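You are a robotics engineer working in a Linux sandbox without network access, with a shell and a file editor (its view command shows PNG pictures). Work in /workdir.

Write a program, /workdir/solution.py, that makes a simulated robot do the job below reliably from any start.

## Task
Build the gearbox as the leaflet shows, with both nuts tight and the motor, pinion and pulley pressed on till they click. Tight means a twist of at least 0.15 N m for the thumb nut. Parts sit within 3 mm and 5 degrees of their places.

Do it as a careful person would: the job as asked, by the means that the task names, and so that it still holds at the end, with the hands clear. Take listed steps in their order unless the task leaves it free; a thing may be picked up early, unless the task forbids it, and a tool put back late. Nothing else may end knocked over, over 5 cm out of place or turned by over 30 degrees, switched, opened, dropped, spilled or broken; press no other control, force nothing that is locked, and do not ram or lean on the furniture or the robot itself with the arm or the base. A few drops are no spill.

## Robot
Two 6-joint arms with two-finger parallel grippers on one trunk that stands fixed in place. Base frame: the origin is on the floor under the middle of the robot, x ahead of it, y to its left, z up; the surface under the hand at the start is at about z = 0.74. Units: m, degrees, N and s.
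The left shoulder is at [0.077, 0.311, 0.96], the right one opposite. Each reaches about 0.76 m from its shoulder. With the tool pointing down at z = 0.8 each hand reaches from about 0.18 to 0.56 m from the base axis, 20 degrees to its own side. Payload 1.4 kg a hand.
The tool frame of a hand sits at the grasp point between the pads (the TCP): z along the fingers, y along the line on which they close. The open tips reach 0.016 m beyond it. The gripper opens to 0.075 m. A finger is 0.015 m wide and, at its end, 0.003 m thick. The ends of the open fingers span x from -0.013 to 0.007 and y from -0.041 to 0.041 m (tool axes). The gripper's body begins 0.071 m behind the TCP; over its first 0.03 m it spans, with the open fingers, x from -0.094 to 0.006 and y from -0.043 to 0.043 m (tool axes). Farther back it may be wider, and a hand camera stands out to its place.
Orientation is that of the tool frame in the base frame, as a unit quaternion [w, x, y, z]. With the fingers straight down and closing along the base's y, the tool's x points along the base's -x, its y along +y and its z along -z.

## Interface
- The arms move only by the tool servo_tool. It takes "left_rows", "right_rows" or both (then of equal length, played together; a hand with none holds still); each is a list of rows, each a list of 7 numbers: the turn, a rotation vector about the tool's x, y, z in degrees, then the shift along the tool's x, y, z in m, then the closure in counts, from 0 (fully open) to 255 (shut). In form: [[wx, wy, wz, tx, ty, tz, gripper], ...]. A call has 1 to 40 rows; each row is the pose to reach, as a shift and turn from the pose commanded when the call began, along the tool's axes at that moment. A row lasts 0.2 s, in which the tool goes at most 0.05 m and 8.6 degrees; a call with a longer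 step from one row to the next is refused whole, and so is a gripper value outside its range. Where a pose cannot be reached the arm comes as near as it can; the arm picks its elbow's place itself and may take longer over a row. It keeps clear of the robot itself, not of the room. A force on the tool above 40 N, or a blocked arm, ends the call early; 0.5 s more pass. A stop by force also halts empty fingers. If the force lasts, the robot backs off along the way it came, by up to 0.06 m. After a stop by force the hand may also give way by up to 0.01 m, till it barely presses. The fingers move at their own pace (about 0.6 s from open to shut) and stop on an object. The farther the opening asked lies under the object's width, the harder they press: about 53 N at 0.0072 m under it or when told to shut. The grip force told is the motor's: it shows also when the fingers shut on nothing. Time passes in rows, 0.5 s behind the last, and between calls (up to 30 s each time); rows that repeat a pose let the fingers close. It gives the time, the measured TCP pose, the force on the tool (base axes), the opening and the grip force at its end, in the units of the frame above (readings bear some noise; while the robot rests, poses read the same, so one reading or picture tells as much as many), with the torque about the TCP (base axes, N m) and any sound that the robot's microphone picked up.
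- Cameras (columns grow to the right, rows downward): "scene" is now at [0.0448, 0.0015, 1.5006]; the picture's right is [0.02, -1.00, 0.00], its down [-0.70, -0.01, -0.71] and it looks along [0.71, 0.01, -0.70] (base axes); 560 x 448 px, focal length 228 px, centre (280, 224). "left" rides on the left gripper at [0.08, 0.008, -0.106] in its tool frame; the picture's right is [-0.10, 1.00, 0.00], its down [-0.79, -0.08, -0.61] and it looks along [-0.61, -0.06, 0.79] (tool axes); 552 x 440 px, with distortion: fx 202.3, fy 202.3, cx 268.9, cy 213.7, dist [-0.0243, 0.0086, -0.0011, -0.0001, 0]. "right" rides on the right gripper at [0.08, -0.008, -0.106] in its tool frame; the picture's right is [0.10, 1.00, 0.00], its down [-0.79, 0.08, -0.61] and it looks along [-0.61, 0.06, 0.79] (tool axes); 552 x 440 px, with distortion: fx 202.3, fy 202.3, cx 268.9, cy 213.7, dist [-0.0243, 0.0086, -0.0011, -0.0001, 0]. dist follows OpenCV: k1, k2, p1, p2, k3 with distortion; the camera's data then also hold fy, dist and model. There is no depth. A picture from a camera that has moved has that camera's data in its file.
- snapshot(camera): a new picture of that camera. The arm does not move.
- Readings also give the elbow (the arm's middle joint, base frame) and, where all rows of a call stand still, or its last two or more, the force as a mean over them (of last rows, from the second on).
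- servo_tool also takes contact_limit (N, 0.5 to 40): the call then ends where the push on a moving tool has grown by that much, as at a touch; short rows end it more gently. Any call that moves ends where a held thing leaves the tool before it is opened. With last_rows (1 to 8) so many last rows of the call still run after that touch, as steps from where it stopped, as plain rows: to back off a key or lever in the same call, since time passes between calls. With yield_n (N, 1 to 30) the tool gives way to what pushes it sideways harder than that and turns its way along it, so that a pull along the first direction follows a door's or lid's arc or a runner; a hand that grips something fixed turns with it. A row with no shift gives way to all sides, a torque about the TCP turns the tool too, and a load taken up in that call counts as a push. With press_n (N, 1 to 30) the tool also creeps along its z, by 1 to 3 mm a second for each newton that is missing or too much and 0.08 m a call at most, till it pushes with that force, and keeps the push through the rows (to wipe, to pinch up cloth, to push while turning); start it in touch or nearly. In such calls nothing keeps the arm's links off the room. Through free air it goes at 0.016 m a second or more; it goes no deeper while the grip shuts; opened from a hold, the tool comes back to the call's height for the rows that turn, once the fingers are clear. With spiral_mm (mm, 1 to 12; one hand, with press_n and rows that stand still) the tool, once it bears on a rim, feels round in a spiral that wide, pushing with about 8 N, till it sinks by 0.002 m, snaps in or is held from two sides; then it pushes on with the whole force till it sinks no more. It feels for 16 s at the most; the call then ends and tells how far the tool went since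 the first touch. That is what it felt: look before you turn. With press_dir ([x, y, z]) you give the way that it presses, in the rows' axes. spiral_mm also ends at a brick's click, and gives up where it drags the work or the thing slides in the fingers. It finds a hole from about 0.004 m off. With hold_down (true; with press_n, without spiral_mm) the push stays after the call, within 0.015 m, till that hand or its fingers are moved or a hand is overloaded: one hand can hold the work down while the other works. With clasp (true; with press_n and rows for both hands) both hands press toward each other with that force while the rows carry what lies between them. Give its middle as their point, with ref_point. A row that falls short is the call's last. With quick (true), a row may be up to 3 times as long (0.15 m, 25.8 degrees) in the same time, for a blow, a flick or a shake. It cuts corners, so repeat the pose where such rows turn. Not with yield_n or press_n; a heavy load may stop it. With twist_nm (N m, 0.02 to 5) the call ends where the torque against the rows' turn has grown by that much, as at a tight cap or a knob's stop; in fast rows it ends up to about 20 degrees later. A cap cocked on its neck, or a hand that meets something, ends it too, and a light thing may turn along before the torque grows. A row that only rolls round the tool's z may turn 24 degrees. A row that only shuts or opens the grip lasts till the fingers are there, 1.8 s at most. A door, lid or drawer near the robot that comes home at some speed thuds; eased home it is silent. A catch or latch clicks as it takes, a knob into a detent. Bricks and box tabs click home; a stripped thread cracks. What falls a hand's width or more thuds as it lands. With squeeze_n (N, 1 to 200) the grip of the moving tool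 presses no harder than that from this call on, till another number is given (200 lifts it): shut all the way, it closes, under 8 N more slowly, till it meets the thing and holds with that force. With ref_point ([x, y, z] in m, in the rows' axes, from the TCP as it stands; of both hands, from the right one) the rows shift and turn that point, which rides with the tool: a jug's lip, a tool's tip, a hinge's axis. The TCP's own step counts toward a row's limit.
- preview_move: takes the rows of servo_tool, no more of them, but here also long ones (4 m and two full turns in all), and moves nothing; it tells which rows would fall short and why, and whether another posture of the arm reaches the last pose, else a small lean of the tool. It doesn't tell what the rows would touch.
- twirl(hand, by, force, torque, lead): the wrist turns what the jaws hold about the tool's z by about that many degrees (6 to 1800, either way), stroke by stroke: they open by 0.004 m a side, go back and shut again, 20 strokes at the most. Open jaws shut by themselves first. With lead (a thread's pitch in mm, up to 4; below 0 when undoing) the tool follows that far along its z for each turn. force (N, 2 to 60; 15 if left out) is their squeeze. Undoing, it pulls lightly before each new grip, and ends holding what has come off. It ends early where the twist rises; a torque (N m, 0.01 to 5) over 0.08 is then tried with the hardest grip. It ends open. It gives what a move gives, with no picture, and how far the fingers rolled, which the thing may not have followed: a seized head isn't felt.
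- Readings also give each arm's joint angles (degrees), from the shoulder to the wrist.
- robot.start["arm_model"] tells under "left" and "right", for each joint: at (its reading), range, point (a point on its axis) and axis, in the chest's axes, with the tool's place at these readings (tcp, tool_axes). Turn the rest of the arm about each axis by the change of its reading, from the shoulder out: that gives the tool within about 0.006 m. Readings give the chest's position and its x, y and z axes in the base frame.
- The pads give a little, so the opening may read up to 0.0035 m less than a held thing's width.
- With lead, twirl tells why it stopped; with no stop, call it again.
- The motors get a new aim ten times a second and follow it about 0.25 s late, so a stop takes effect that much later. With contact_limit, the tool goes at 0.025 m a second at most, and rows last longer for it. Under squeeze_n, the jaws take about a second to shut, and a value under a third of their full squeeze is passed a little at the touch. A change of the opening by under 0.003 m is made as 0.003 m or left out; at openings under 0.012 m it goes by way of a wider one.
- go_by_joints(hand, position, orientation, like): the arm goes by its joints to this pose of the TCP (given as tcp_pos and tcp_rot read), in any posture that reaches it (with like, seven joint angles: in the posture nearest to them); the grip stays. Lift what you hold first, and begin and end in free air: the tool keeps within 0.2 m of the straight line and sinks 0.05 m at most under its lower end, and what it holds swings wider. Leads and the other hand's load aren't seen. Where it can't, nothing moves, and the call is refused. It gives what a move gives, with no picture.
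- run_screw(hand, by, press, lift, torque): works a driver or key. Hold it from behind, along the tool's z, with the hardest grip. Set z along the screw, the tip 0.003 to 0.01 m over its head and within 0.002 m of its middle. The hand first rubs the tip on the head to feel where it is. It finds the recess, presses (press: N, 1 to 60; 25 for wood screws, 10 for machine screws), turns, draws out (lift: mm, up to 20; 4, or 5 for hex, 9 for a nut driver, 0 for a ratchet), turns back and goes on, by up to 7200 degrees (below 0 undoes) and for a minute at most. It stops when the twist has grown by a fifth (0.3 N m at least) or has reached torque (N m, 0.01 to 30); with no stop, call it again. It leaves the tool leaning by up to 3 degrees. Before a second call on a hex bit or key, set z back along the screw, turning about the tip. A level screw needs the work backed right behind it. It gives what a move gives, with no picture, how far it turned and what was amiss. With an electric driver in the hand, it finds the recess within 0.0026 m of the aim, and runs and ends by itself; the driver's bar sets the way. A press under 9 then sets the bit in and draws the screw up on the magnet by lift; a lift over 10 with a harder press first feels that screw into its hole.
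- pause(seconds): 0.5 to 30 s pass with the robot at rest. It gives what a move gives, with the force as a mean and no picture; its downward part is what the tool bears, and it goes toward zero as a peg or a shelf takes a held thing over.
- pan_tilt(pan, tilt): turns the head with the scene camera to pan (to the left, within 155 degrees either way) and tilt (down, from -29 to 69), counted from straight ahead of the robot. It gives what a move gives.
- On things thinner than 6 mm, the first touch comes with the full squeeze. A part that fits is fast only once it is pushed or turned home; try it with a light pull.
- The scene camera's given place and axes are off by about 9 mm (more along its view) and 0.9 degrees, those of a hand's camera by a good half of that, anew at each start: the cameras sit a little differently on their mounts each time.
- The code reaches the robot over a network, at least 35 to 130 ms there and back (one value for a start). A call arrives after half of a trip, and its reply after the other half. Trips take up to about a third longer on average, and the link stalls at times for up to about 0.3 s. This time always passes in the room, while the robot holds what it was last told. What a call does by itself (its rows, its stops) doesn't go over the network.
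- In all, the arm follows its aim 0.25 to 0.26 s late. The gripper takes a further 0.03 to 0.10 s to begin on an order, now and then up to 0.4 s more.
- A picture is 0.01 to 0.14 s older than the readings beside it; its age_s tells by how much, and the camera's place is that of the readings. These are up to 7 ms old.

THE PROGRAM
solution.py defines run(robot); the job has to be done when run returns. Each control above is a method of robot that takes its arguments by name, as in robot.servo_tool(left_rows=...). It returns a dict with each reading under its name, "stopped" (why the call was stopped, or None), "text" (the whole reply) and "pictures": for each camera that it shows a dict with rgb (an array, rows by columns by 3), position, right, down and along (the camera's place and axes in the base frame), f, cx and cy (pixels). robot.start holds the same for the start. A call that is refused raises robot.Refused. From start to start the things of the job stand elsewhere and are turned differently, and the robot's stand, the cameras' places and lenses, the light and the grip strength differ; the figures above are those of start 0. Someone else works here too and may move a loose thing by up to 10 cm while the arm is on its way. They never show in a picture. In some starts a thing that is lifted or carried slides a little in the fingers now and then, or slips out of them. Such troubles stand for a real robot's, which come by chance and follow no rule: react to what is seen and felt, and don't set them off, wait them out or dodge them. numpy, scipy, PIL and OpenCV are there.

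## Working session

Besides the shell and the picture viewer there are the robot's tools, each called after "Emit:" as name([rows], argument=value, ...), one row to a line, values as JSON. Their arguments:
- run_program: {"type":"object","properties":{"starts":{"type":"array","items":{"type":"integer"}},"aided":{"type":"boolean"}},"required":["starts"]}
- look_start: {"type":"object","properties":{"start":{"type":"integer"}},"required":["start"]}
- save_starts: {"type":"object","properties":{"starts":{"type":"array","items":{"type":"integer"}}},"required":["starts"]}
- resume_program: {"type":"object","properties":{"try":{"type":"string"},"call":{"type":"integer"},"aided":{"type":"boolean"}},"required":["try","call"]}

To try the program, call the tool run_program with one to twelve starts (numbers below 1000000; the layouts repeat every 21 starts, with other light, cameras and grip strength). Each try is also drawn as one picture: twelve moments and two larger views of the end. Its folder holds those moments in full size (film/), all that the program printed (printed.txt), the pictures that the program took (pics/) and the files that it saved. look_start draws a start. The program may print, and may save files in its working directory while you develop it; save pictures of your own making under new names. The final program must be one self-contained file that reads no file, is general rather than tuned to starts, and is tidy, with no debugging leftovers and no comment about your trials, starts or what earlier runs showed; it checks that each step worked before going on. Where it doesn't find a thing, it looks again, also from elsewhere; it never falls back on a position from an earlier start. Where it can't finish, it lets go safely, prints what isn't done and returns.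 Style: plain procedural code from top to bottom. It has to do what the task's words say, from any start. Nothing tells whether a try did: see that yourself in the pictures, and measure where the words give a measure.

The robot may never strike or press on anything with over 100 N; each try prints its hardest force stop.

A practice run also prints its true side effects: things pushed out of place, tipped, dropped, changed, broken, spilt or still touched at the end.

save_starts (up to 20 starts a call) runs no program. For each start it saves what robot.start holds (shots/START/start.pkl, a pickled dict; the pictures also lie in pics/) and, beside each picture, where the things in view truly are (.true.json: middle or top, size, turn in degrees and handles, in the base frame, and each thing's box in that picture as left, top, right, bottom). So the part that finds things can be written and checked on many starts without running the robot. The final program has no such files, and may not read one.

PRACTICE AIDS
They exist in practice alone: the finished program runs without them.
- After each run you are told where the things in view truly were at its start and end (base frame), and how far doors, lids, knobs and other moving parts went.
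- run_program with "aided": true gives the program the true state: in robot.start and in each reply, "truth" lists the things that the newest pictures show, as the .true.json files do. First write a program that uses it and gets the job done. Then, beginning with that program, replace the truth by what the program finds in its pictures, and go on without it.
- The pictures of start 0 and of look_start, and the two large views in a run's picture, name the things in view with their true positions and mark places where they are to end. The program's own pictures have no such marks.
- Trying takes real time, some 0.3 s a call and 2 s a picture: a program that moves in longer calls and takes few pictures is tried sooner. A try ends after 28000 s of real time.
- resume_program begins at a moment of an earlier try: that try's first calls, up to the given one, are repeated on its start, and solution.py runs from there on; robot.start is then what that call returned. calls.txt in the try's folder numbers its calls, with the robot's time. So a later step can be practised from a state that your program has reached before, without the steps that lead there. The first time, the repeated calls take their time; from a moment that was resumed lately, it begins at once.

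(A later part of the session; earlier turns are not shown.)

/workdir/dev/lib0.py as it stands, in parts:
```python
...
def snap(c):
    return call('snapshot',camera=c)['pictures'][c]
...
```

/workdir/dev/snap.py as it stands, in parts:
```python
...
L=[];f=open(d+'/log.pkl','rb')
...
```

```bash
cd /workdir; cp -r src dev/src_018; ls runs | tail -8; d=$(ls -d runs/018*); ls $d; cut -c1-230 $d/dev.txt | head -120
```

```text
016_start32
016_start34
016_start35
016_start36
016_start37
016_start48
017_start35
018_start35
calls.txt
dev.txt
film
film.png
log.pkl
pics
printed.txt
solution.py
[1 491 2]    plan value 25.0
[1 491 2] ===== bridge right tilt 49 61.999999999999986 90 True
[3 501 17]         T [([100.0, 2.0, 12.0], 0, -90.0)] gap 43.3 F [-0.6, 0.2, 1.0] elbow 46.4
[3 501 17]    watch (array([ 23.88, 193.01,  72.98]), np.float64(-5.0))
[7 509 32]         T [([100.0, 2.0, 12.0], 0, -90.0)] gap 43.3 F [-5.4, -2.8, 1.3] elbow 45.8
[8 509 34]    settle [-0.83 -0.82 -3.14] [-0.02  0.21 -0.12]
[9 511 40]         T [([100.0, 2.0, 12.0], 0, -90.0)] gap 43.3 F [-6.5, -1.3, 1.7] elbow 46.3
[9 511 40]    settle [-1.75 -0.92 -1.64] [-0.32  0.43  0.19]
[10 513 45]         T [([100.0, 2.0, 12.0], 0, -90.0)] gap 43.3 F [-4.8, -1.9, 2.7] elbow 46.0
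[10 513 45]    settle [0.16 0.45 0.41] [ 0.25 -0.03 -0.04]
[10 513 45] pick [100.18   2.48   9.8 ] off [-0.15 -0.39 -0.38]
[11 514 51]         T [([115.0, 3.0, 11.0], 5, -119.0)] gap 21.1 F [0.9, 1.3, 1.7] elbow 45.5
[11 514 51] gap 21.1 54.9
[12 516 62]         T [([111.0, 1.0, 24.0], 6, -119.0)] gap 21.1 F [2.0, 1.2, -2.1] elbow 44.9
[13 516 64]    refit ('right',) bridge 0.55 198 [  0.64 197.  ] [-0.33  0.06  0.65]
[14 520 78]         T [([-3.0, 3.0, 69.0], 5, -92.0)] gap 21.1 F [-0.9, 0.4, -1.7] elbow 73.7
[14 520 78]    watch (array([ 23.88, 193.01,  72.98]), np.float64(-5.0))
[16 520 84]    refit ('right', 'left') bridge 0.60 270 [  0.71 270.  ] [-0.56 -0.06  1.49]
[16 520 84]    held [[0.74, 202.0], [0.63, 68.0]] [ 1.3  -3.65 20.06] tilt [0.6  1.72] yaw -1.0 in hand [-11.86   1.5   32.26] 50.3 err [-1.15 -3.6   1.58] tilt 5 yaw -92.0
[16 520 84]    settle [-1.3   3.65 -0.06] [ 1.73 -0.58  1.  ]
[17 524 89]         T [([-5.0, 7.0, 68.0], 4, -91.0)] gap 21.1 F [0.3, -0.2, 1.6] elbow 75.0
[17 524 89]    settle [ 0.43 -0.32  2.25] [ 0.43 -0.15  0.14]
[18 525 94]         T [([-5.0, 7.0, 67.0], 4, -91.0)] gap 21.1 F [-1.7, 0.3, 0.7] elbow 75.4
[18 525 94]    settle [0.57 0.04 3.23] [-0.07 -0.09 -0.06]
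[19 527 100]         T [([-4.0, 6.0, 71.0], 4, -91.0)] gap 21.1 F [-2.4, -0.4, 1.5] elbow 75.2
[20 529 107]         T [([-3.0, 6.0, 66.0], 3, -91.0)] gap 21.1 F [0.3, -0.1, 2.1] elbow 75.7
[20 529 107]    down [ 1.41  0.31 16.43] F [0.3, -0.1, 2.1] M [-0.11, 0.1, 0.01] lead [ 0.06  0.89  0.31 -0.32  0.01  0.01] gap 21.1 55.3
[21 532 129]         T [([-2.0, 6.0, 66.0], 4, -91.0)] gap 21.1 F [-1.0, -0.6, 3.0] elbow 75.3
[21 532 129]    wiggle [ 1.8  -0.75 15.41] F [-1.0, -0.6, 3.0] M [0.02, -0.03, -0.05] lead [-0.06  1.19  0.87  2.47  1.22 -0.08] gap 21.1 54.9
[23 532 136]       unseen left [('bridge', 0.33, 70.0)]
[23 532 137]    refit ('right', 'left') bridge 0.48 274 [  0.35 211.  ] [-4.46 -0.11 -2.12]
[23 532 137]    held [[0.33, 149.0], [0.37, 62.0]] [ 2.39 -0.75 16.48] tilt [0.36 0.34] yaw -0.4 in hand [-11.71   1.53  32.55] 50.5 err [-1.08 -3.75  1.01] tilt 4 yaw -91.0
[24 537 171]         T [([-1.0, 5.0, 66.0], 4, -91.0)] gap 21.1 F [-3.5, -1.2, 2.5] elbow 76.6
[24 537 171]    wiggle [ 3.5  -1.32 16.42] F [-3.5, -1.2, 2.5] M [0.07, -0.03, -0.04] lead [ 0.04  1.32  0.66  3.04  1.11 -0.16] gap 21.1 54.9
[26 537 180]       unseen left [('short spacer', 0.26, 12.0)]
[26 537 181]    refit ('right', 'left') bridge 0.52 273 [  0.39 221.  ] [-2.43 -0.21 -2.53]
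[26 537 181]    held [[0.36, 157.0], [0.44, 64.0]] [ 3.32 -0.64 16.56] tilt [-0.05  0.18] yaw -0.6 in hand [-11.95   1.56  32.67] 50.5 err [-1.17 -2.65  1.09] tilt 4 yaw -91.0
[27 542 218]         T [([-1.0, 4.0, 66.0], 5, -91.0)] gap 21.1 F [-4.2, -0.6, 2.2] elbow 77.3
[27 542 218]    wiggle [ 4.17 -1.75 16.1 ] F [-4.2, -0.6, 2.2] M [0.05, -0.08, -0.07] lead [-0.    1.32  0.68  3.12  0.74 -0.37] gap 21.1 55.1
[28 544 227]         T [([-6.0, 5.0, 67.0], 6, -90.0)] gap 21.1 F [-2.9, -2.1, 1.0] elbow 76.7
[28 544 227]    watch (array([ 23.88, 193.01,  72.98]), np.float64(-5.0))
[30 544 237]    refit ('right', 'left') bridge 0.56 271 [  0.36 211.  ] [-1.71  0.14 -2.36]
[30 544 237]    held [[0.35, 154.0], [0.4, 57.0]] [-1.51 -0.97 17.14] tilt [ 0.85 -0.13] yaw 0.0 in hand [-12.34   1.56  32.42] 50.1 err [-0.96 -3.    0.67] tilt 6 yaw -90.0
[30 544 237]    settle [1.51 0.97 2.86] [-0.13 -0.85 -0.05]
[31 547 252]         T [([-4.0, 4.0, 70.0], 5, -91.0)] gap 21.1 F [0.4, -0.8, 1.2] elbow 77.1
[31 547 252]    settle [-0.78  1.13 -0.44] [ 0.   -0.05  0.4 ]
[32 549 256]         T [([-3.0, 6.0, 71.0], 5, -90.0)] gap 21.1 F [3.3, 1.2, 1.3] elbow 75.9
[32 549 256]    settle [-1.11 -0.72 -1.55] [ 0.16 -0.1  -0.05]
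[33 551 261]         T [([-5.0, 6.0, 67.0], 5, -90.0)] gap 21.1 F [1.5, 0.3, 1.1] elbow 76.9
[34 552 270]         T [([-4.0, 7.0, 67.0], 5, -90.0)] gap 21.1 F [2.0, -0.6, 0.6] elbow 77.3
[34 552 270]    down [ 0.41  1.4  17.03] F [2.0, -0.6, 0.6] M [-0.12, 0.09, 0.06] lead [ 0.19  0.36  0.77 -0.62  0.34  0.26] gap 21.1 55.1
[35 555 294]         T [([-2.0, 5.0, 66.0], 6, -91.0)] gap 21.1 F [0.8, 0.7, 4.4] elbow 77.3
[35 555 294]    wiggle [ 2.21 -1.26 15.58] F [0.8, 0.7, 4.4] M [-0.04, -0.02, -0.03] lead [-0.04  1.16  0.58  2.95  0.99 -0.3 ] gap 21.1 54.9
[37 555 303]       unseen left [('short spacer', 0.27, 12.0)]
[37 555 304]    refit ('right', 'left') bridge 0.49 273 [  0.49 271.  ] [-1.14  0.02  1.84]
[37 555 304]    held [[0.53, 198.0], [0.39, 73.0]] [ 2.08 -0.39 16.35] tilt [-0.17  0.45] yaw -0.6 in hand [-12.19   1.56  32.66] 50.3 err [-1.42 -2.4   0.88] tilt 6 yaw -91.0
[38 560 339]         T [([-2.0, 4.0, 66.0], 7, -91.0)] gap 21.1 F [-3.1, -1.2, 3.5] elbow 77.7
[38 560 339]    wiggle [ 2.43 -1.88 16.06] F [-3.1, -1.2, 3.5] M [0.07, -0.09, 0.02] lead [-0.    1.29  0.7   2.63  0.93 -0.04] gap 21.1 55.2
[40 560 349]    refit ('right', 'left') bridge 0.46 272 [  0.49 272.  ] [-0.4  -0.05  0.62]
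[40 560 349]    held [[0.55, 201.0], [0.33, 71.0]] [ 2.47 -1.62 16.13] tilt [-0.3   0.51] yaw -0.7 in hand [-12.17   1.54  32.62] 50.4 err [-1.03 -2.62  0.66] tilt 7 yaw -91.0
[41 566 385]         T [([-5.0, 2.0, 63.0], 11, -91.0)] gap 20.7 F [-7.3, -2.7, 3.2] elbow 78.0
[41 566 385]    wiggle [-0.61 -3.07 12.15] F [-7.3, -2.7, 3.2] M [0.16, -0.1, 0.17] lead [-0.04  1.15  0.56  2.04  0.87 -0.04] gap 20.7 55.3
[42 568 397]         T [([-5.0, 4.0, 73.0], 11, -90.0)] gap 20.7 F [3.1, 1.3, 1.2] elbow 77.2
[42 568 397]    watch (array([ 23.88, 193.01,  72.98]), np.float64(-5.0))
[44 568 402]    refit ('right', 'left') bridge 0.42 246 [  0.38 225.  ] [-2.13  0.04  0.17]
[44 568 402]    held [[0.34, 161.0], [0.45, 64.0]] [-0.39 -2.1  21.71] tilt [ 0.22 -0.61] yaw -0.1 in hand [-12.02   1.52  32.84] 49.2 err [-0.87 -3.15 -0.77] tilt 11 yaw -90.0
[44 568 402]    settle [ 0.39  2.1  -1.71] [-0.61 -0.22  0.08]
[45 571 410]         T [([-3.0, 4.0, 71.0], 11, -90.0)] gap 20.7 F [0.5, -0.2, -0.4] elbow 76.8
[45 571 410]    settle [-1.27  1.4   1.33] [-0.03 -0.09  0.47]
[46 573 415]         T [([-5.0, 5.0, 69.0], 10, -90.0)] gap 20.7 F [-0.2, -1.3, 0.5] elbow 77.0
[46 573 415]    settle [ 0.46 -0.14  2.56] [0.34 0.08 0.15]
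[47 574 420]         T [([-5.0, 7.0, 73.0], 11, -90.0)] gap 20.7 F [1.6, 0.7, 1.5] elbow 76.1
[48 576 431]         T [([-2.0, 8.0, 68.0], 10, -90.0)] gap 20.7 F [1.1, 0.7, 1.8] elbow 76.7
[48 576 431]    down [ 2.24  2.67 16.05] F [1.1, 0.7, 1.8] M [-0.12, 0.11, 0.03] lead [ 0.09  0.77  0.45 -0.19 -0.08 -0.03] gap 20.7 55.4
[49 579 464]         T [([-1.0, 5.0, 66.0], 12, -90.0)] gap 20.7 F [1.2, 1.0, 2.8] elbow 76.6
[49 579 464]    wiggle [ 3.52 -2.16 13.59] F [1.2, 1.0, 2.8] M [0.06, -0.02, -0.02] lead [0.03 0.87 1.14 2.37 0.72 0.03] gap 20.7 54.9
[50 579 467]       unseen right [('bridge', 0.33, 196.0)]
[51 579 473]    refit ('right', 'left') bridge 0.39 268 [  0.43 269.  ] [ 0.05 -0.04 -0.39]
[51 579 473]    held [[0.42, 198.0], [0.44, 71.0]] [ 3.59 -1.29 14.55] tilt [-0.42  0.61] yaw -0.6 in hand [-11.74   1.55  32.93] 49.3 err [-0.92 -3.28 -0.93] tilt 12 yaw -90.0
[52 584 512]         T [([-5.0, 2.0, 58.0], 16, -90.0)] gap 20.3 F [-3.9, -2.3, 1.6] elbow 77.4
[52 584 512]    wiggle [-0.9  -3.59  7.54] F [-3.9, -2.3, 1.6] M [0.15, -0.24, -0.02] lead [-0.07  0.96  0.41  2.1   0.58  0.44] gap 20.3 54.9
[53 586 522]         T [([-4.0, 2.0, 58.0], 16, -90.0)] gap 20.3 F [-5.8, -2.1, 5.6] elbow 77.7
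[53 586 522]    seat [ 0.84 -3.59  7.56] F [-5.8, -2.1, 5.6] M [-0.08, -0.17, -0.06] lead [0.27 1.87 0.93 0.52 1.21 0.37] gap 20.3 54.6
[54 587 530]         T [([-4.0, 2.0, 58.0], 16, -90.0)] gap 20.3 F [-1.1, -1.7, 3.0] elbow 77.7
[54 587 530]    watch (array([ 23.88, 193.01,  72.98]), np.float64(-5.0))
[55 587 532]       fit right 0.02 0.76 3.8 []
[55 587 532]       unseen right [('second sleeve', 0.23, 123.0)]
[56 587 538]       unseen left [('motor', 0.34, 33.0), ('bridge', 0.27, 56.0)]
[56 587 539]    refit ('right', 'left') bridge 0.38 233 [  0.41 233.  ] [-0.53  0.13  1.87]
[56 587 539]    held [[0.44, 177.0], [0.35, 56.0]] [-0.15 -3.78  8.11] tilt [0.04 1.13] yaw -0.4 in hand [-11.75   1.52  33.02] 50.2 err [-1.64 -2.75  0.64] tilt 16 yaw -90.0
[57 592 572]         T [([-4.0, 3.0, 58.0], 16, -90.0)] gap 20.3 F [-0.8, -0.6, 1.2] elbow 77.9
[57 592 572]    wiggle [-0.45 -4.08  7.35] F [-0.8, -0.6, 1.2] M [-0.02, -0.18, 0.01] lead [-0.06  1.7   0.55  1.34  0.44  0.61] gap 20.3 55.2
[58 593 581]         T [([-4.0, 3.0, 58.0], 16, -90.0)] gap 20.3 F [-2.4, -3.0, 3.5] elbow 78.1
[58 593 581]    watch (array([ 23.88, 193.01,  72.98]), np.float64(-5.0))
[60 593 589]       fit left 0.02 0.61 1.6 []
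[60 593 589]    look failed left 0.02
[62 595 601]       fit left 0.02 0.62 1.5 []
[62 595 601]       fit left 0.5 0.67 0.8 []
[62 595 602]       fit left 0.5 0.68 0.8 []
[62 595 602]       fit left 0.5 0.68 0.8 []
[62 595 602]       unseen left [('short spacer', 0.33, 15.0), ('bridge', 0.28, 57.0)]
[62 595 603]    refit ('right', 'left') bridge 0.40 232 [  0.43 239.  ] [0.1  0.16 2.06]
[62 595 603]    held [[0.4, 180.0], [0.5, 59.0]] [-0.43 -3.44  7.6 ] tilt [-0.19  1.27] yaw -0.6 in hand [-11.8    1.5   33.24] 50.4 err [-1.93 -3.41  0.13] tilt 16 yaw -90.0
[63 601 645]         T [([-4.0, 3.0, 58.0], 16, -90.0)] gap 20.3 F [-2.7, -1.6, 4.6] elbow 78.1
[63 601 645]    wiggle [ 0.03 -4.4   6.66] F [-2.7, -1.6, 4.6] M [-0.04, -0.28, -0.1] lead [-0.01  1.71  0.45  1.54  0.44  0.54] gap 20.3 55.0
[64 602 652]         T [([-4.0, 3.0, 58.0], 16, -90.0)] gap 20.3 F [-7.1, -3.0, 4.1] elbow 78.0
[64 602 652]    watch (array([ 23.88, 193.01,  72.98]), np.float64(-5.0))
[66 602 659]       unseen left [('short spacer', 0.27, 15.0), ('bridge', 0.19, 57.0)]
[66 602 660]    refit ('right', 'left') bridge 0.39 233 [  0.46 240.  ] [1.34 0.13 0.87]
[66 602 660]    held [[0.51, 182.0], [0.33, 58.0]] [-0.   -3.19  7.33] tilt [-0.2   0.89] yaw -0.5 in hand [-11.65   1.49  33.47] 50.2 err [-1.51 -3.18 -0.14] tilt 16 yaw -90.0
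[67 606 677]         T [([-4.0, 3.0, 50.0], 0, -90.0)] gap 30.4 F [0.2, 0.5, -0.1] elbow 77.9
[68 608 680]         T [([-4.0, 3.0, 50.0], 0, -90.0)] gap 30.4 F [-0.8, -0.2, -3.3] elbow 78.1
[70 608 683]       unseen left [('short spacer', 0.34, 15.0), ('bridge', 0.17, 57.0)]
[70 608 684]    refit ('right', 'left') bridge 0.46 279 [  0.86 251.  ] [ 0.31  1.86 -3.03]
[70 608 684] LEFT bridge 1 [ 0.37 -1.04  0.37] [-1.28  0.24] fast False err [-1.18 -1.05  0.89] tilt 0 yaw -90.0
[72 619 697]         T [([-4.0, 3.0, 50.0], 0, -90.0)] gap 30.4 F [-0.8, 0.9, 0.1] elbow 120.2
```

```bash
cd /workdir; cat dev/hooks.py; cat dev/common.py | head -80; cat dev/snap.py dev/st.py dev/s10.py
```

```text
# ---- development logging
import pickle as _pk, time as _tm, traceback as _tb
np.set_printoptions(precision=2,suppress=True,linewidth=220)
_LOG=[];_TXT=open('dev.txt','w',buffering=1)
_T0=_tm.perf_counter();_W={}
def note(*a): print('[%d %.0f %.0f]'%(len(_LOG),job.get('reply',{}).get('clock',0),_tm.perf_counter()-_T0),*a,file=_TXT)
class _Spy:
    def __init__(s,robot): s.r=robot;s.start=robot.start;s.Refused=robot.Refused;s.f=open('log.pkl','wb');s.add('start',{},robot.start)
    def add(s,n,k,r):
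        r=dict(r)
        if n!='start' and 'pictures' in r: r['pictures']={c:{a:b for a,b in p.items() if a!='rgb'} for c,p in r['pictures'].items()}
        _LOG.append(n);_pk.dump((n,k,r,{h:arms[h].get('aim') for h in arms}),s.f);s.f.flush()
        if 'truth' in r: job['truth']=r['truth']
    def __getattr__(s,n):
        def f(**k):
            t=_tm.perf_counter();r=getattr(s.r,n)(**k);t=_tm.perf_counter()-t;_W[n]=_W.get(n,0)+t;s.add(n,k,dict(r,wall=t))
            if r.get('heard'): note('HEARD',r['heard'])
            if r.get('stopped') or 'reach' in r.get('text',''): note('STOP',r.get('stopped'),[l for l in r['text'].split('\n') if 'reach' in l])
            return r
        return f
TRUE={'blue gear':(-85,245,0),'white gear':(-3,245,0),'yellow gear':(79,245,0),'motor':(-95,165,0),'pinion':(-35,165,8),'long spacer':(25,165,0),'short spacer':(85,165,0),'bridge':(100,2.5,10),
 'first nut':(-95,-170,0),'second nut':(-35,-170,0),'first sleeve':(25,-170,0),'second sleeve':(85,-170,0),'red gear':(-85,-245,0),'pulley':(10,-245,0)}
TN={'blue gear':'blue double gear','white gear':'white double gear','yellow gear':'yellow double gear','motor':'gearbox motor','pinion':'pinion gear','bridge':'bridge bar','first nut':'thumb nut','second nut':'thumb nut','first sleeve':'pillar sleeve','second sleeve':'pillar sleeve','red gear':'red output gear','pulley':'output pulley'}
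def truth(name):
    c=carried(where(name),(0,0,height_of(name)/2))
    ts=[(np.array(t['centre'])*1000-(550,25,765),t['tilt'],t['yaw']) for t in job.get('truth',[]) if t['name']==TN.get(name,name)]
    if not ts: return ''
    t=min(ts,key=lambda t:np.linalg.norm(t[0]-c))
    return 'err %s tilt %s yaw %s'%(c-t[0],t[1],t[2])
def lean_of(name): return np.degrees(where(name)[:2,2])
def note_status(tag,h,name):
    r=job['reply'];note('   '+tag,offset_of(name),'F',r[h+'_ft_force'],'M',r[h+'_moment'],'lead',np.degrees(arms[h]['aim']-arms[h]['angles']),'gap %.1f'%arms[h]['gap'],r[h+'_finger_force'])
def note_held(h,name,seen):
    note('   held',np.round(seen,2).tolist(),offset_of(name),'tilt',lean_of(name),'yaw %.1f'%heading_of(where(name)),'in hand',frames[name]['local'][:3,3],'%.1f'%np.degrees(np.arctan2(-frames[name]['local'][0,2],-frames[name]['local'][2,2])),truth(name))
def note_misses(h,v):
    job["views"]=job.get("views",[])[-1:]+[v]*int(v["sound"])
    bad=[(n,*np.round(agreement([v],n),2).tolist()) for n in PARTS if frames[n]['solids'] and agreement([v],n)[1]>=12 and agreement([v],n)[0]<.35]
    if bad: note('      unseen',h,bad)
def check_survey():
    for n in PARTS:
        ts=[TRUE[m] for m in TRUE if m==n or ('nut' in n and 'nut' in m) or ('sleeve' in n and 'sleeve' in m)]
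        e=min(np.linalg.norm(where(n)[:3,3]-t) for t in ts)
        if e>5 or not frames[n]['solids']: note('SURVEY OFF',n,e)
def which_start(robot):
    p=np.array(robot.start['left_tcp_pos']+robot.start['right_tcp_pos'])
    d=np.abs(np.array(STARTS)-p).max(1);return int(d.argmin()) if d.min()<.002 else -1
STARTS=[[0.2649, 0.4615, 0.9813, 0.2963, -0.1529, 1.0037], [0.2627, 0.4589, 1.0257, 0.2643, -0.4631, 0.9826], [0.2643, 0.4625, 0.9799, 0.2629, -0.4659, 0.9803], [0.2638, 0.4624, 0.9794, 0.2624, -0.4654, 0.9837], [0.2626, 0.4612, 0.9801, 0.2928, -0.1595, 0.9818], [0.2647, 0.4627, 1.0117, 0.2638, -0.4642, 1.0111], [0.2644, 0.4621, 0.9793, 0.2602, -0.4634, 0.9796], [0.2623, 0.4608, 0.9791, 0.2627, -0.4664, 0.9795], [0.2637, 0.4619, 0.9798, 0.2631, -0.4657, 0.9807], [0.2639, 0.4624, 0.9799, 0.2627, -0.4655, 0.9789], [0.2635, 0.4616, 0.9805, 0.2623, -0.466, 0.9804], [0.2633, 0.4613, 0.9796, 0.2622, -0.4653, 1.0071], [0.2648, 0.4631, 1.0139, 0.2625, -0.4663, 0.9808], [0.2637, 0.4621, 0.9787, 0.2609, -0.4628, 1.032], [0.262, 0.4596, 1.0054, 0.263, -0.4657, 0.9835], [0.2623, 0.4599, 1.0062, 0.2605, -0.4639, 0.979], [0.2641, 0.4628, 0.9802, 0.2601, -0.4622, 1.011], [0.2642, 0.4622, 0.9801, 0.2626, -0.466, 0.9796], [0.2625, 0.4598, 1.0216, 0.2622, -0.4651, 0.9835], [0.2625, 0.4598, 1.0264, 0.2635, -0.4647, 0.9805]]
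def note_fit(h,deg,share,surprise,fing):
    if deg>.1 or share<.62 or surprise>3.5 or fing: note('      fit',h,deg,'%.2f %.1f'%(share,surprise),np.round(fing,2))
# snap.py RUN : replays a run's own solution.py on its log and keeps the state at the start of some functions
import sys,glob,pickle,os,copy,numpy as np
from PIL import Image
d=glob.glob(f'/workdir/runs/{sys.argv[1]}')[0]
L=[];f=open(d+'/log.pkl','rb')
while True:
    try:L.append(pickle.load(f))
    except EOFError:break
os.makedirs('/tmp/rp'+sys.argv[1],exist_ok=True);os.chdir('/tmp/rp'+sys.argv[1])
G={'__name__':'x'};exec(compile(open(d+'/solution.py').read(),'sol','exec'),G)
files={c:sorted(glob.glob(f'{d}/pics/*_{c}.png'),key=lambda f:int(os.path.basename(f).split('_')[0]))[1:] for c in('left','right','scene')}
PIC={};ST=[]
class R:
    class Refused(Exception):pass
    start=L[0][2];i=0
    def __getattr__(s,n):
        def f(**k):
            R.i+=1;assert R.i<R.stop;m,kk,r,_=L[R.i];assert m==n,(R.i,m,n)
            r=dict(r);r.pop('wall',0)
            for c in list(r.get('pictures',{})):
                PIC[R.i]=files[c].pop(0);r['pictures']=dict(r['pictures']);r['pictures'][c]=dict(r['pictures'][c],rgb=np.array(Image.open(PIC[R.i]).convert('RGB')))
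            return r
        return f
def wrap(n):
    g=G[n]
    def w(*a,**k):
        fr={x:dict(y,solids=list(y['solids'])) for x,y in G['frames'].items()}
        ST.append((n,R.i+1,a if n!='inspect' else a[:1],fr,G['belief']['covariance'].astype(np.float64).copy(),copy.deepcopy(G['arms']),copy.deepcopy(G['PARTS'])))
        return g(*a,**k)
    G[n]=w
for n in('fit_part','put_down','inspect','travel','survey','look','confirm'): wrap(n)
R.stop=int(sys.argv[2]) if len(sys.argv)>2 else 10**9
try:G['run'](R())
except BaseException as e:print(repr(e))
pickle.dump((ST,PIC),open(d+'/states.pkl','wb'));print(sys.argv[1],len(ST),R.i,len(L))
# loads a kept state into the current src
import os;os.environ.setdefault('SRC','a-i')
from off import *
import off
exec(open('/workdir/dev/common.py').read().split('def note_status')[0])
off.truth=truth;off.lean_of=lean_of;off.note=lambda *a:print('  ',*a);off.note_misses=lambda *a:0
_C={}
def load(run,kind,index):
    if run not in _C: _C.clear();_C[run]=pickle.load(open(f'/workdir/runs/{run}/states.pkl','rb'))+(read_log(run),)
    ST,PIC,L=_C[run]
    n,i,a,fr,cov,ar,pa=next(s for s in ST if s[0]==kind and s[1]>=index)
    frames.clear();frames.update({x:dict(y,solids=list(y['solids'])) for x,y in fr.items()});belief['covariance']=cov.copy()
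    for h in HANDS:
        if len(frames[h]['errors'])==12:
            e=frames[h]['slot'].stop;c=belief['covariance'];c=np.insert(np.insert(c,[e]*3,0,0),[e]*3,0,1);belief['covariance']=c
            for f in frames.values():
                if 'slot' in f and f['slot'].start>=e: f['slot']=slice(f['slot'].start+3,f['slot'].stop+3)
            frames[h].update(slot=slice(e-12,e+3),errors=np.r_[frames[h]['errors'],0,0,0])
    import copy;arms.clear();arms.update(copy.deepcopy(ar))
    for k in PARTS: PARTS[k].update(tried=pa[k]['tried'],fast=pa[k]['fast'])
    job['reply']=L[i-1][2];job['i']=i
    def tp(c):
        j=next(j for j in range(job['i'],len(L)) if L[j][0]=='snapshot' and L[j][1]['camera']==c);r=L[j][2];job['i']=j+1
        for h in HANDS: read_arm(h,next(L[m][2] for m in range(j,-1,-1) if L[m][0]!='snapshot'))
        job['truth']=r.get('truth',[])
        return dict(r['pictures'][c],rgb=np.array(Image.open(PIC[j]).convert('RGB')))
    off.take_picture=tp;off.call=lambda *a,**k:0
    return i,a
from st import *
import sys
run=sys.argv[1];ims=[]
for a in sys.argv[4:]:
    idx,crop=a.split(':');i,ar=load(run,'look',int(idx)-1);h=ar[0];v=look(h)
    print(i+1,h,v['sound'],[(n,'%.2f/%d'%agreement([v],n)) for n in ('board','plate',(h,-1),(h,1),*[n for n in PARTS if frames[n]['parent'] in HANDS])])
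    ims.append(draw(v,v['edges'],int(sys.argv[3]),eval(crop)))
save(ims,int(sys.argv[2]))
```

```bash
cd /workdir; ls runs/018_start35/pics | head -30; cat runs/018_start35/calls.txt | sed -n 270,295p | cut -c1-120; cat dev/off.py | head -70
```

```text
312_left.json
312_left.png
316_left.json
316_left.png
317_right.json
317_right.png
319_right.json
319_right.png
324_right.json
324_right.png
327_right.json
327_right.png
328_left.json
328_left.png
334_right.json
334_right.png
335_left.json
335_left.png
337_right.json
337_right.png
338_left.json
338_left.png
341_right.json
341_right.png
342_left.json
342_left.png
349_right.json
349_right.png
350_left.json
350_left.png
270 488.9 s servo_tool
271 491.1 s servo_tool
272 491.2 s snapshot
273 491.7 s snapshot
274 497.2 s servo_tool
275 501.1 s servo_tool
276 505.2 s servo_tool
277 505.4 s snapshot
278 505.9 s snapshot
279 508.8 s servo_tool
280 508.9 s snapshot
281 511.0 s servo_tool
282 512.6 s servo_tool
283 513.9 s servo_tool
284 515.9 s servo_tool
285 516.0 s snapshot
286 520.3 s servo_tool
287 520.4 s snapshot
288 521.0 s snapshot
289 523.6 s servo_tool
290 525.2 s servo_tool
291 527.0 s servo_tool
292 528.6 s servo_tool
293 531.8 s servo_tool
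294 531.9 s snapshot
295 532.5 s snapshot
# offline helpers
import sys,pickle,glob,json,time,os
from PIL import Image
def load_src(names='abc'):
    src=''.join(open(f).read() for f in sorted(glob.glob('/workdir/src/[%s]_*.py'%names)))
    open('/tmp/lib.py','w').write(src)
    exec(compile(src,'/tmp/lib.py','exec'),globals())
def note(*a): pass
def note_misses(*a): pass
def note_fit(*a): pass
load_src(os.environ.get('SRC','a-g'))
np.set_printoptions(precision=2,suppress=True,linewidth=200)
TRUE={'blue gear':(-85,245,0),'white gear':(-3,245,0),'yellow gear':(79,245,0),'motor':(-95,165,0),'pinion':(-35,165,8),'long spacer':(25,165,0),'short spacer':(85,165,0),'bridge':(100,2.5,10),
 'first nut':(-95,-170,0),'second nut':(-35,-170,0),'first sleeve':(25,-170,0),'second sleeve':(85,-170,0),'red gear':(-85,-245,0),'pulley':(10,-245,0)}
def draw(view,edges,k=3,crop=None):
    im=cv2.resize((np.clip(view['light'],0,1)**(1/2.2)*255).astype(np.uint8),None,fx=k,fy=k,interpolation=cv2.INTER_CUBIC)
    eye=where(view['frame']);pl=[where(n) for n in frames]
    X=np.array([carried(pl[f],l) for f,l in zip(edges['frame'],edges['local'])]).reshape(-1,3)
    for p,r in zip(project(view,eye,X),edges.get('miss',np.zeros(len(X)))):
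        col=(0,255,255) if abs(r)<.4 else (255,255,0) if abs(r)<1 else (255,0,0)
        cv2.circle(im,tuple(np.round(((p+.5)*k-.5)*16).astype(int)),12,col,-1,cv2.LINE_AA,4)
    if 'scene' not in view['frame']: im=im[::-1,::-1]
    if crop: im=im[crop[1]*k:crop[3]*k,crop[0]*k:crop[2]*k]
    return im
def save(ims,cols=1,name='/tmp/a.png'):
    h=max(i.shape[0] for i in ims);w=max(i.shape[1] for i in ims)
    W=np.zeros((h*((len(ims)+cols-1)//cols),w*cols,3),np.uint8)
    for k,i in enumerate(ims): W[k//cols*h:k//cols*h+i.shape[0],k%cols*w:k%cols*w+i.shape[1]]=i
    Image.fromarray(W).save(name)
def true_world(start):
    frames.clear();arms.clear();belief['covariance']=np.zeros((0,0))
    frames['board']=dict(parent=None,local=pose(),solids=board())
    set_frame('base',None,pose((-550,-25,-765)),spread(5,(.2,.2,.5)))
    set_frame('plate',None,pose((-5,2.5,0)),spread((1,1,0),(0,0,.3)),plate())
    for h in HANDS:set_up_hand(h,start)
    for n,s in part_shapes().items(): set_frame(n,None,pose(TRUE[n]),spread((1,1,0),(0,0,1 if n in('bridge','motor') else 0)),s)
def read_log(run):
    L=[];f=open(glob.glob(f'/workdir/runs/{run}/log.pkl')[0],'rb')
    while True:
        try:L.append(pickle.load(f))
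        except EOFError:return L
def picture(run,i,L):
    n,k,r,_=L[i];c=k['camera'];fs=sorted(glob.glob(f'/workdir/runs/{run}/pics/*_{c}.png'))
    fs=[f for f in fs if not os.path.basename(f).startswith('000')]
    j=sum(1 for x in L[1:i] if c in x[2].get('pictures',{}))
    return dict(r['pictures'][c],rgb=np.array(Image.open(fs[j]).convert('RGB')))
def views_of(run): return pickle.load(open(glob.glob(f'/workdir/runs/{run}/views.pkl')[0],'rb'))
def stage(d,parts=True):
    "flat world with the poses of a dumped look"
    frames.clear();belief['covariance']=np.zeros((0,0))
    sol={'board':board(),'plate':plate(),**SHAPES}
    for h in HANDS:
        sol[h+' palm']=palm(SIDE[h])
        for s in(-1,1): sol[h,s]=finger(s)
    for n,T in d['poses'].items():
        if n in HANDS: n=n+' palm'
        if n in SHAPES and not parts: continue
        frames[n]=dict(parent=None,local=T,solids=sol.get(n,[]))
    v=make_view(d['hand'],dict(d['pic'],rgb=np.array(Image.open(d['file']).convert('RGB'))));v['eye']=d['eye']
    return v
def stage2(d,parts=()):
    "flat world with the poses of a dumped look (surveys.pkl)"
    frames.clear();belief['covariance']=np.zeros((0,0))
    sol={'board':board(),'plate':plate(),**SHAPES}
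    for h in HANDS:
        sol[h+' palm']=palm(SIDE[h])
        for s in(-1,1): sol[h,s]=finger(s)
    for n,T in d['poses'].items():
        if n in HANDS: n=n+' palm'
        if n in SHAPES and n not in parts: continue
```

```bash
cd /workdir; python3 - <<'E'
import re
s=open('dev/snap.py').read()
s=s.replace("PIC={};ST=[]","files={c:sorted(glob.glob(f'{d}/pics/*_{c}.png'),key=lambda f:int(os.path.basename(f).split('_')[0]))[-sum(c in x[2].get('pictures',{}) for x in L[1:]):] for c in files} if 'def restore' in open(d+'/solution.py').read() else files\nPIC={};ST=[]")
open('dev/snap.py','w').write(s)
E
time python3 dev/snap.py 018_start35; cd dev; python3 s10.py 018_start35 2 2 '13:(0,0,552,440)' '15:(0,0,552,440)' '16:(0,0,552,440)' '22:(0,0,552,440)'
```

```text
True
018_start35 52 71 72
13 right True [('board', '0.78/322'), ('plate', '0.59/177'), (('right', -1), '0.88/13'), (('right', 1), '0.80/5'), ('bridge', '0.55/198')]
15 right True [('board', '0.84/306'), ('plate', '0.77/139'), (('right', -1), '1.00/12'), (('right', 1), '1.00/4'), ('bridge', '0.70/204')]
16 left True [('board', '0.78/316'), ('plate', '0.78/90'), (('left', -1), '1.00/25'), (('left', 1), '0.96/22'), ('bridge', '0.37/66')]
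22 right True [('board', '0.84/315'), ('plate', '0.79/144'), (('right', -1), '1.00/12'), (('right', 1), '1.00/4'), ('bridge', '0.54/204')]
real	0m28.418s
user	0m51.909s
sys	0m0.541s
```

View /tmp/a.png

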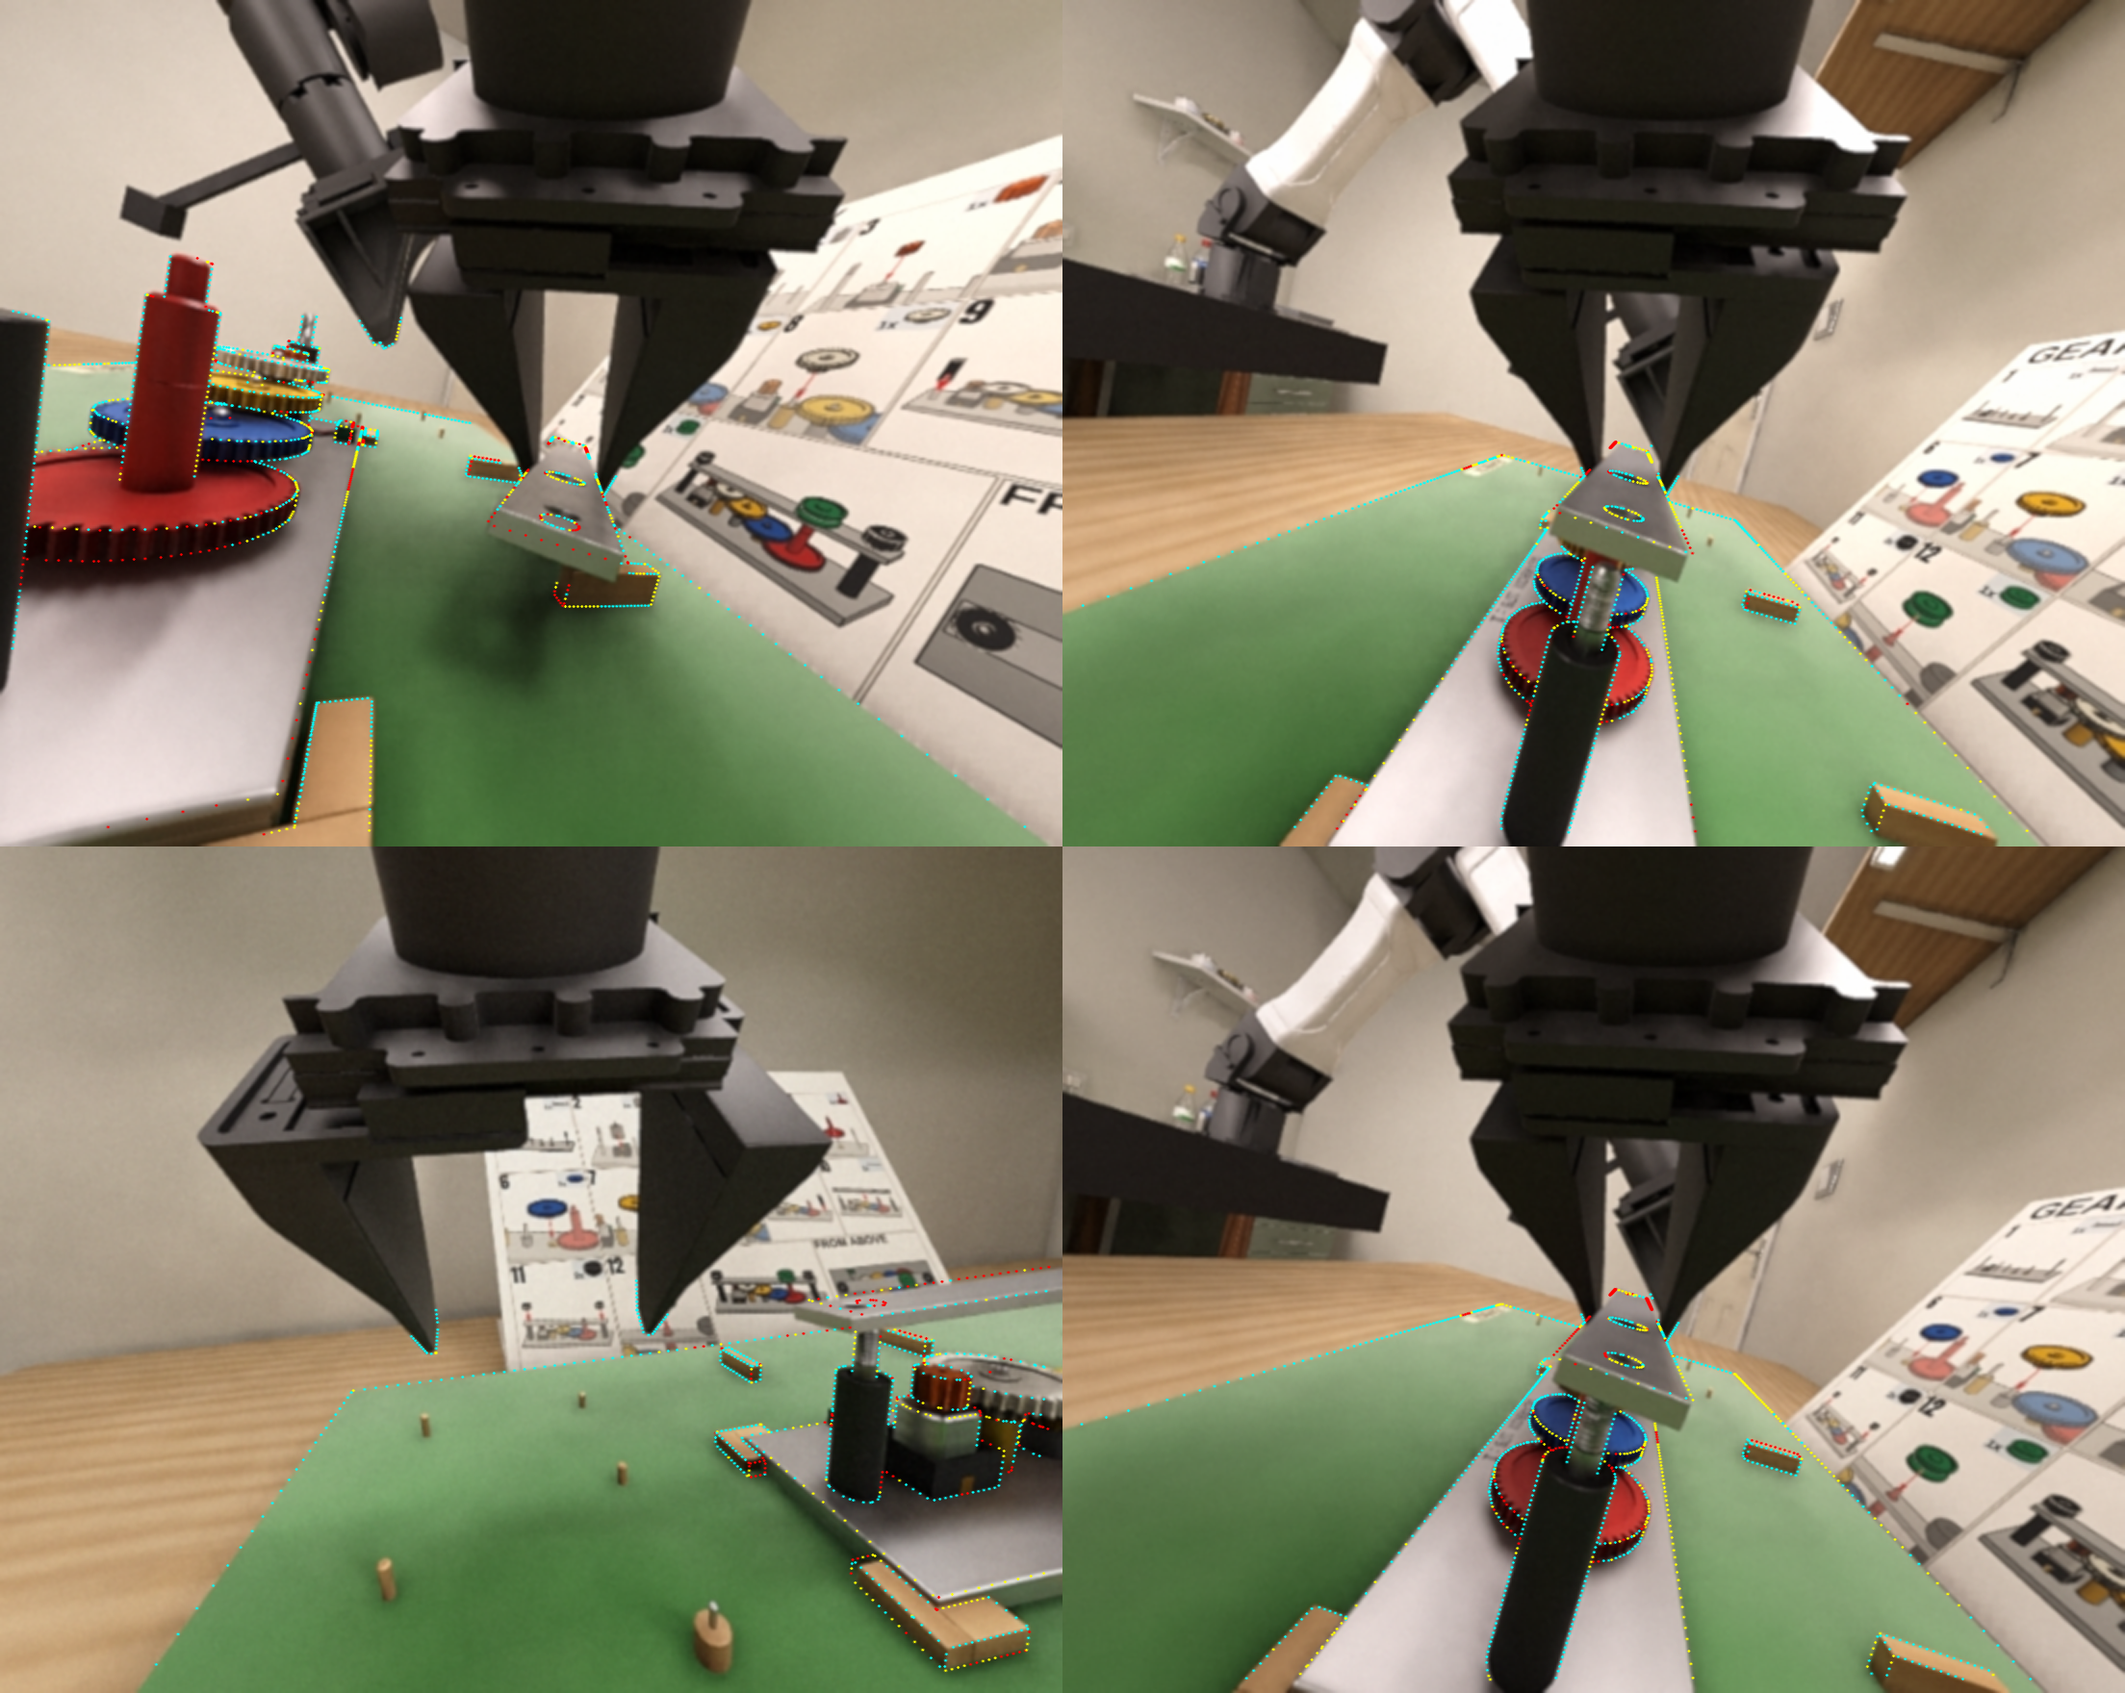

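```bash
cd /workdir; cat /tmp/r6.py; sed -n 1,60p dev/mock.py | cut -c1-220
```

```text
import sys;sys.path.insert(0,'/workdir/dev')
from st import *
for run in sys.argv[1:]:
    ST=pickle.load(open(f'/workdir/runs/{run}/states.pkl','rb'))[0]
    ss=[s for s in ST if s[0]=='fit_part' and s[2]==('bridge',)]
    if not ss: continue
    load(run,'fit_part',ss[0][1])
    for dx in (0,-20,-45):
        if dx: frames['bridge']['local']=pose((100+dx,2.5,10 if dx>-15 else 0))
        t=time.time();p=plan_grip('bridge') or plan_rescue('bridge')
        if p: g=p['grip'];print(run,dx,p['hand'],'head %.0f lean %.0f'%(heading_of(g),np.degrees(np.arcsin(g[2,1]))),carried(g,TIP),'ease %.0f'%ease(p['hand'],standing('bridge')@g),'%.1f s'%(time.time()-t))
# mock.py START [trouble ...] : runs /workdir/solution.py on a crude kinematic stand-in, to catch errors in the logic
import os,sys
os.environ['SRC']='a-f'
import numpy as np,pickle,glob,cv2,time
from PIL import Image
src=''.join(open(f).read() for f in sorted(glob.glob('/workdir/src/[a-f]_*.py')));exec(src)
exec(open('/workdir/dev/common.py').read().split('def truth')[0])
k=int(sys.argv[1]);TR=sys.argv[2:];rng=np.random.default_rng(k)
start=pickle.load(open(f'/workdir/shots/{k}/start.pkl','rb'));B=pose((-550,-25,-765))
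P={n:pose(TRUE[n])@yawed(90*(n=='motor')) for n in TRUE};PL=pose((-5,2.5,0));held={};clicked=set()
A={}
for h in HANDS:
    set_up_arm(h,start);q=backward(h,read_pose(h,start),np.radians(start[h+'_joint angles'])[JOINTS])[0]
    m=inverse(read_pose(h,start))@camera_pose(start['pictures'][h])
    A[h]=dict(q=q,aim=q.copy(),err=np.radians(rng.normal(0,1.3,6)),gap=75.,mount=m,tm=m@pose(rng.normal(0,2,3),turn(np.radians(rng.normal(0,.3,3)))))
def tool(h): return B@forward(h,A[h]['q']+A[h]['err'])[0]
def seatp(n): return PL@pose((0,PARTS[n]['y'],PARTS[n]['seat']))
def pin_of(n):
    return seatp(n) if 'nut' not in n and 'sleeve' not in n else min((seatp(m) for m in PARTS if m[-3:]==n[-3:]),key=lambda s:np.linalg.norm(s[:2,3]-P[n][:2,3]))
def rgb(stuff,top):
    a,b,l=COLOURS.get(stuff,COLOURS['finger'])[top];v=np.exp([a,0,b]);v=v/v.mean()*115*np.exp(l);return np.clip(v-12,0,255)
def render(pic,eye):
    v=dict(focal=np.array([pic['f'],pic.get('fy',pic['f'])]),centre=np.array([pic['cx'],pic['cy']]),lens=np.array(pic.get('dist',np.zeros(5)),float))
    sol=[('b',pose(),s) for s in BO]+[('p',PL,s) for s in PLS]+[(n,P[n],s) for n in P for s in SHAPES[n]]
    for h in HANDS:
        T=tool(h);sol+=[(h,T,s) for s in PALM[h]]+[(h,T@pose((0,sd*A[h]['gap']/2,0)),s) for sd in(-1,1) for s in FI[sd]]
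    H,W=pic['rgb'].shape[:2];key=(H,W,pic['f'])
    if key not in RAYS: RAYS[key]=rays(v,pose(),np.argwhere(np.ones((H,W)))[:,::-1]*1.)
    d,hit,nor=cast(eye[:3,3],RAYS[key]@eye[:3,:3].T,sol)
    tab=np.array([[rgb(s['stuff'],t) for t in(0,1)] for _,_,s in sol]+[[rgb('room',0)]*2])
    im=tab[hit,(nor[:,2]>.7)*1].reshape(H,W,3)
    return np.clip(cv2.GaussianBlur(im,(0,0),.7)+rng.normal(0,1.5,im.shape),0,255).astype(np.uint8)
RAYS={};BO=board();PLS=plate();PALM={h:palm(SIDE[h]) for h in HANDS};FI={s:finger(s) for s in(-1,1)}
S=dict(clock=0,heard=None,on={},z={})
def drop(n,lying=False):
    s=pin_of(n)
    if S['on'].get(n):
        z=S['z'].get(n,s[2,3]) if 'nut' in n else s[2,3] if n in clicked or not (n in PRESSED) else P[n][2,3]
        P[n]=pose((*s[:2,3],z))@yawed(heading_of(P[n]));return
    R=P[n][:3,:3];yaw=heading_of(P[n])
    rest=pose(rotation=turn((np.radians(RESTS[n][1]),0,0))) if n!='bridge' and (lying or R[2,2]<.9) else pose()
    if R[2,2]<.9: yaw=np.degrees(np.arctan2(R[0,2],-R[1,2]))
    if R[2,2]<-.9 and n not in('motor','red gear'): rest=pose(rotation=turn((np.pi,0,0)))
    if R[2,2]<-.9 and n in EITHER_WAY: rest=pose()
    x,y=P[n][:2,3];g=8 if abs(x+5)<35 and abs(y-2.5)<107 else 10 if n=='bridge' and abs(x-100)<14 else 0
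    P[n]=pose((x,y,g-carried(rest,corners_of(n))[:,2].min()))@yawed(yaw)@rest
def step(h,goal,closure):
    a=A[h];a['aim']=backward(h,goal,a['aim'])[0]
    lo,hi=arms[h]['limits'].T
    if ((a['aim']<lo)|(a['aim']>hi)).any(): print('MOCK limit',h,np.degrees(a['aim']).round(),'at %.0f'%S['clock'])
    a['q']=np.clip(a['q'],a['aim']-DRAG,a['aim']+DRAG);want=75*(1-closure/255);stop=None
    if h in held:
        n,loc=held[h];T=tool(h)@loc;s=pin_of(n);off=T[:3,3]-s[:3,3];ent=PARTS[n]['entry'];fix=np.zeros(3)
        if T[2,3]>ent+.2: S['on'][n]=False
        if T[2,3]<ent and np.hypot(*off[:2])<.8: S['on'][n]=True
        if S['on'].get(n):
            fix[:2]=-off[:2];floor=s[2,3]
            if (n in PRESSED) and n not in clicked:
                if T[2,3]<floor-2.5: clicked.add(n);S['heard']='snap'
                else: floor+=3
```

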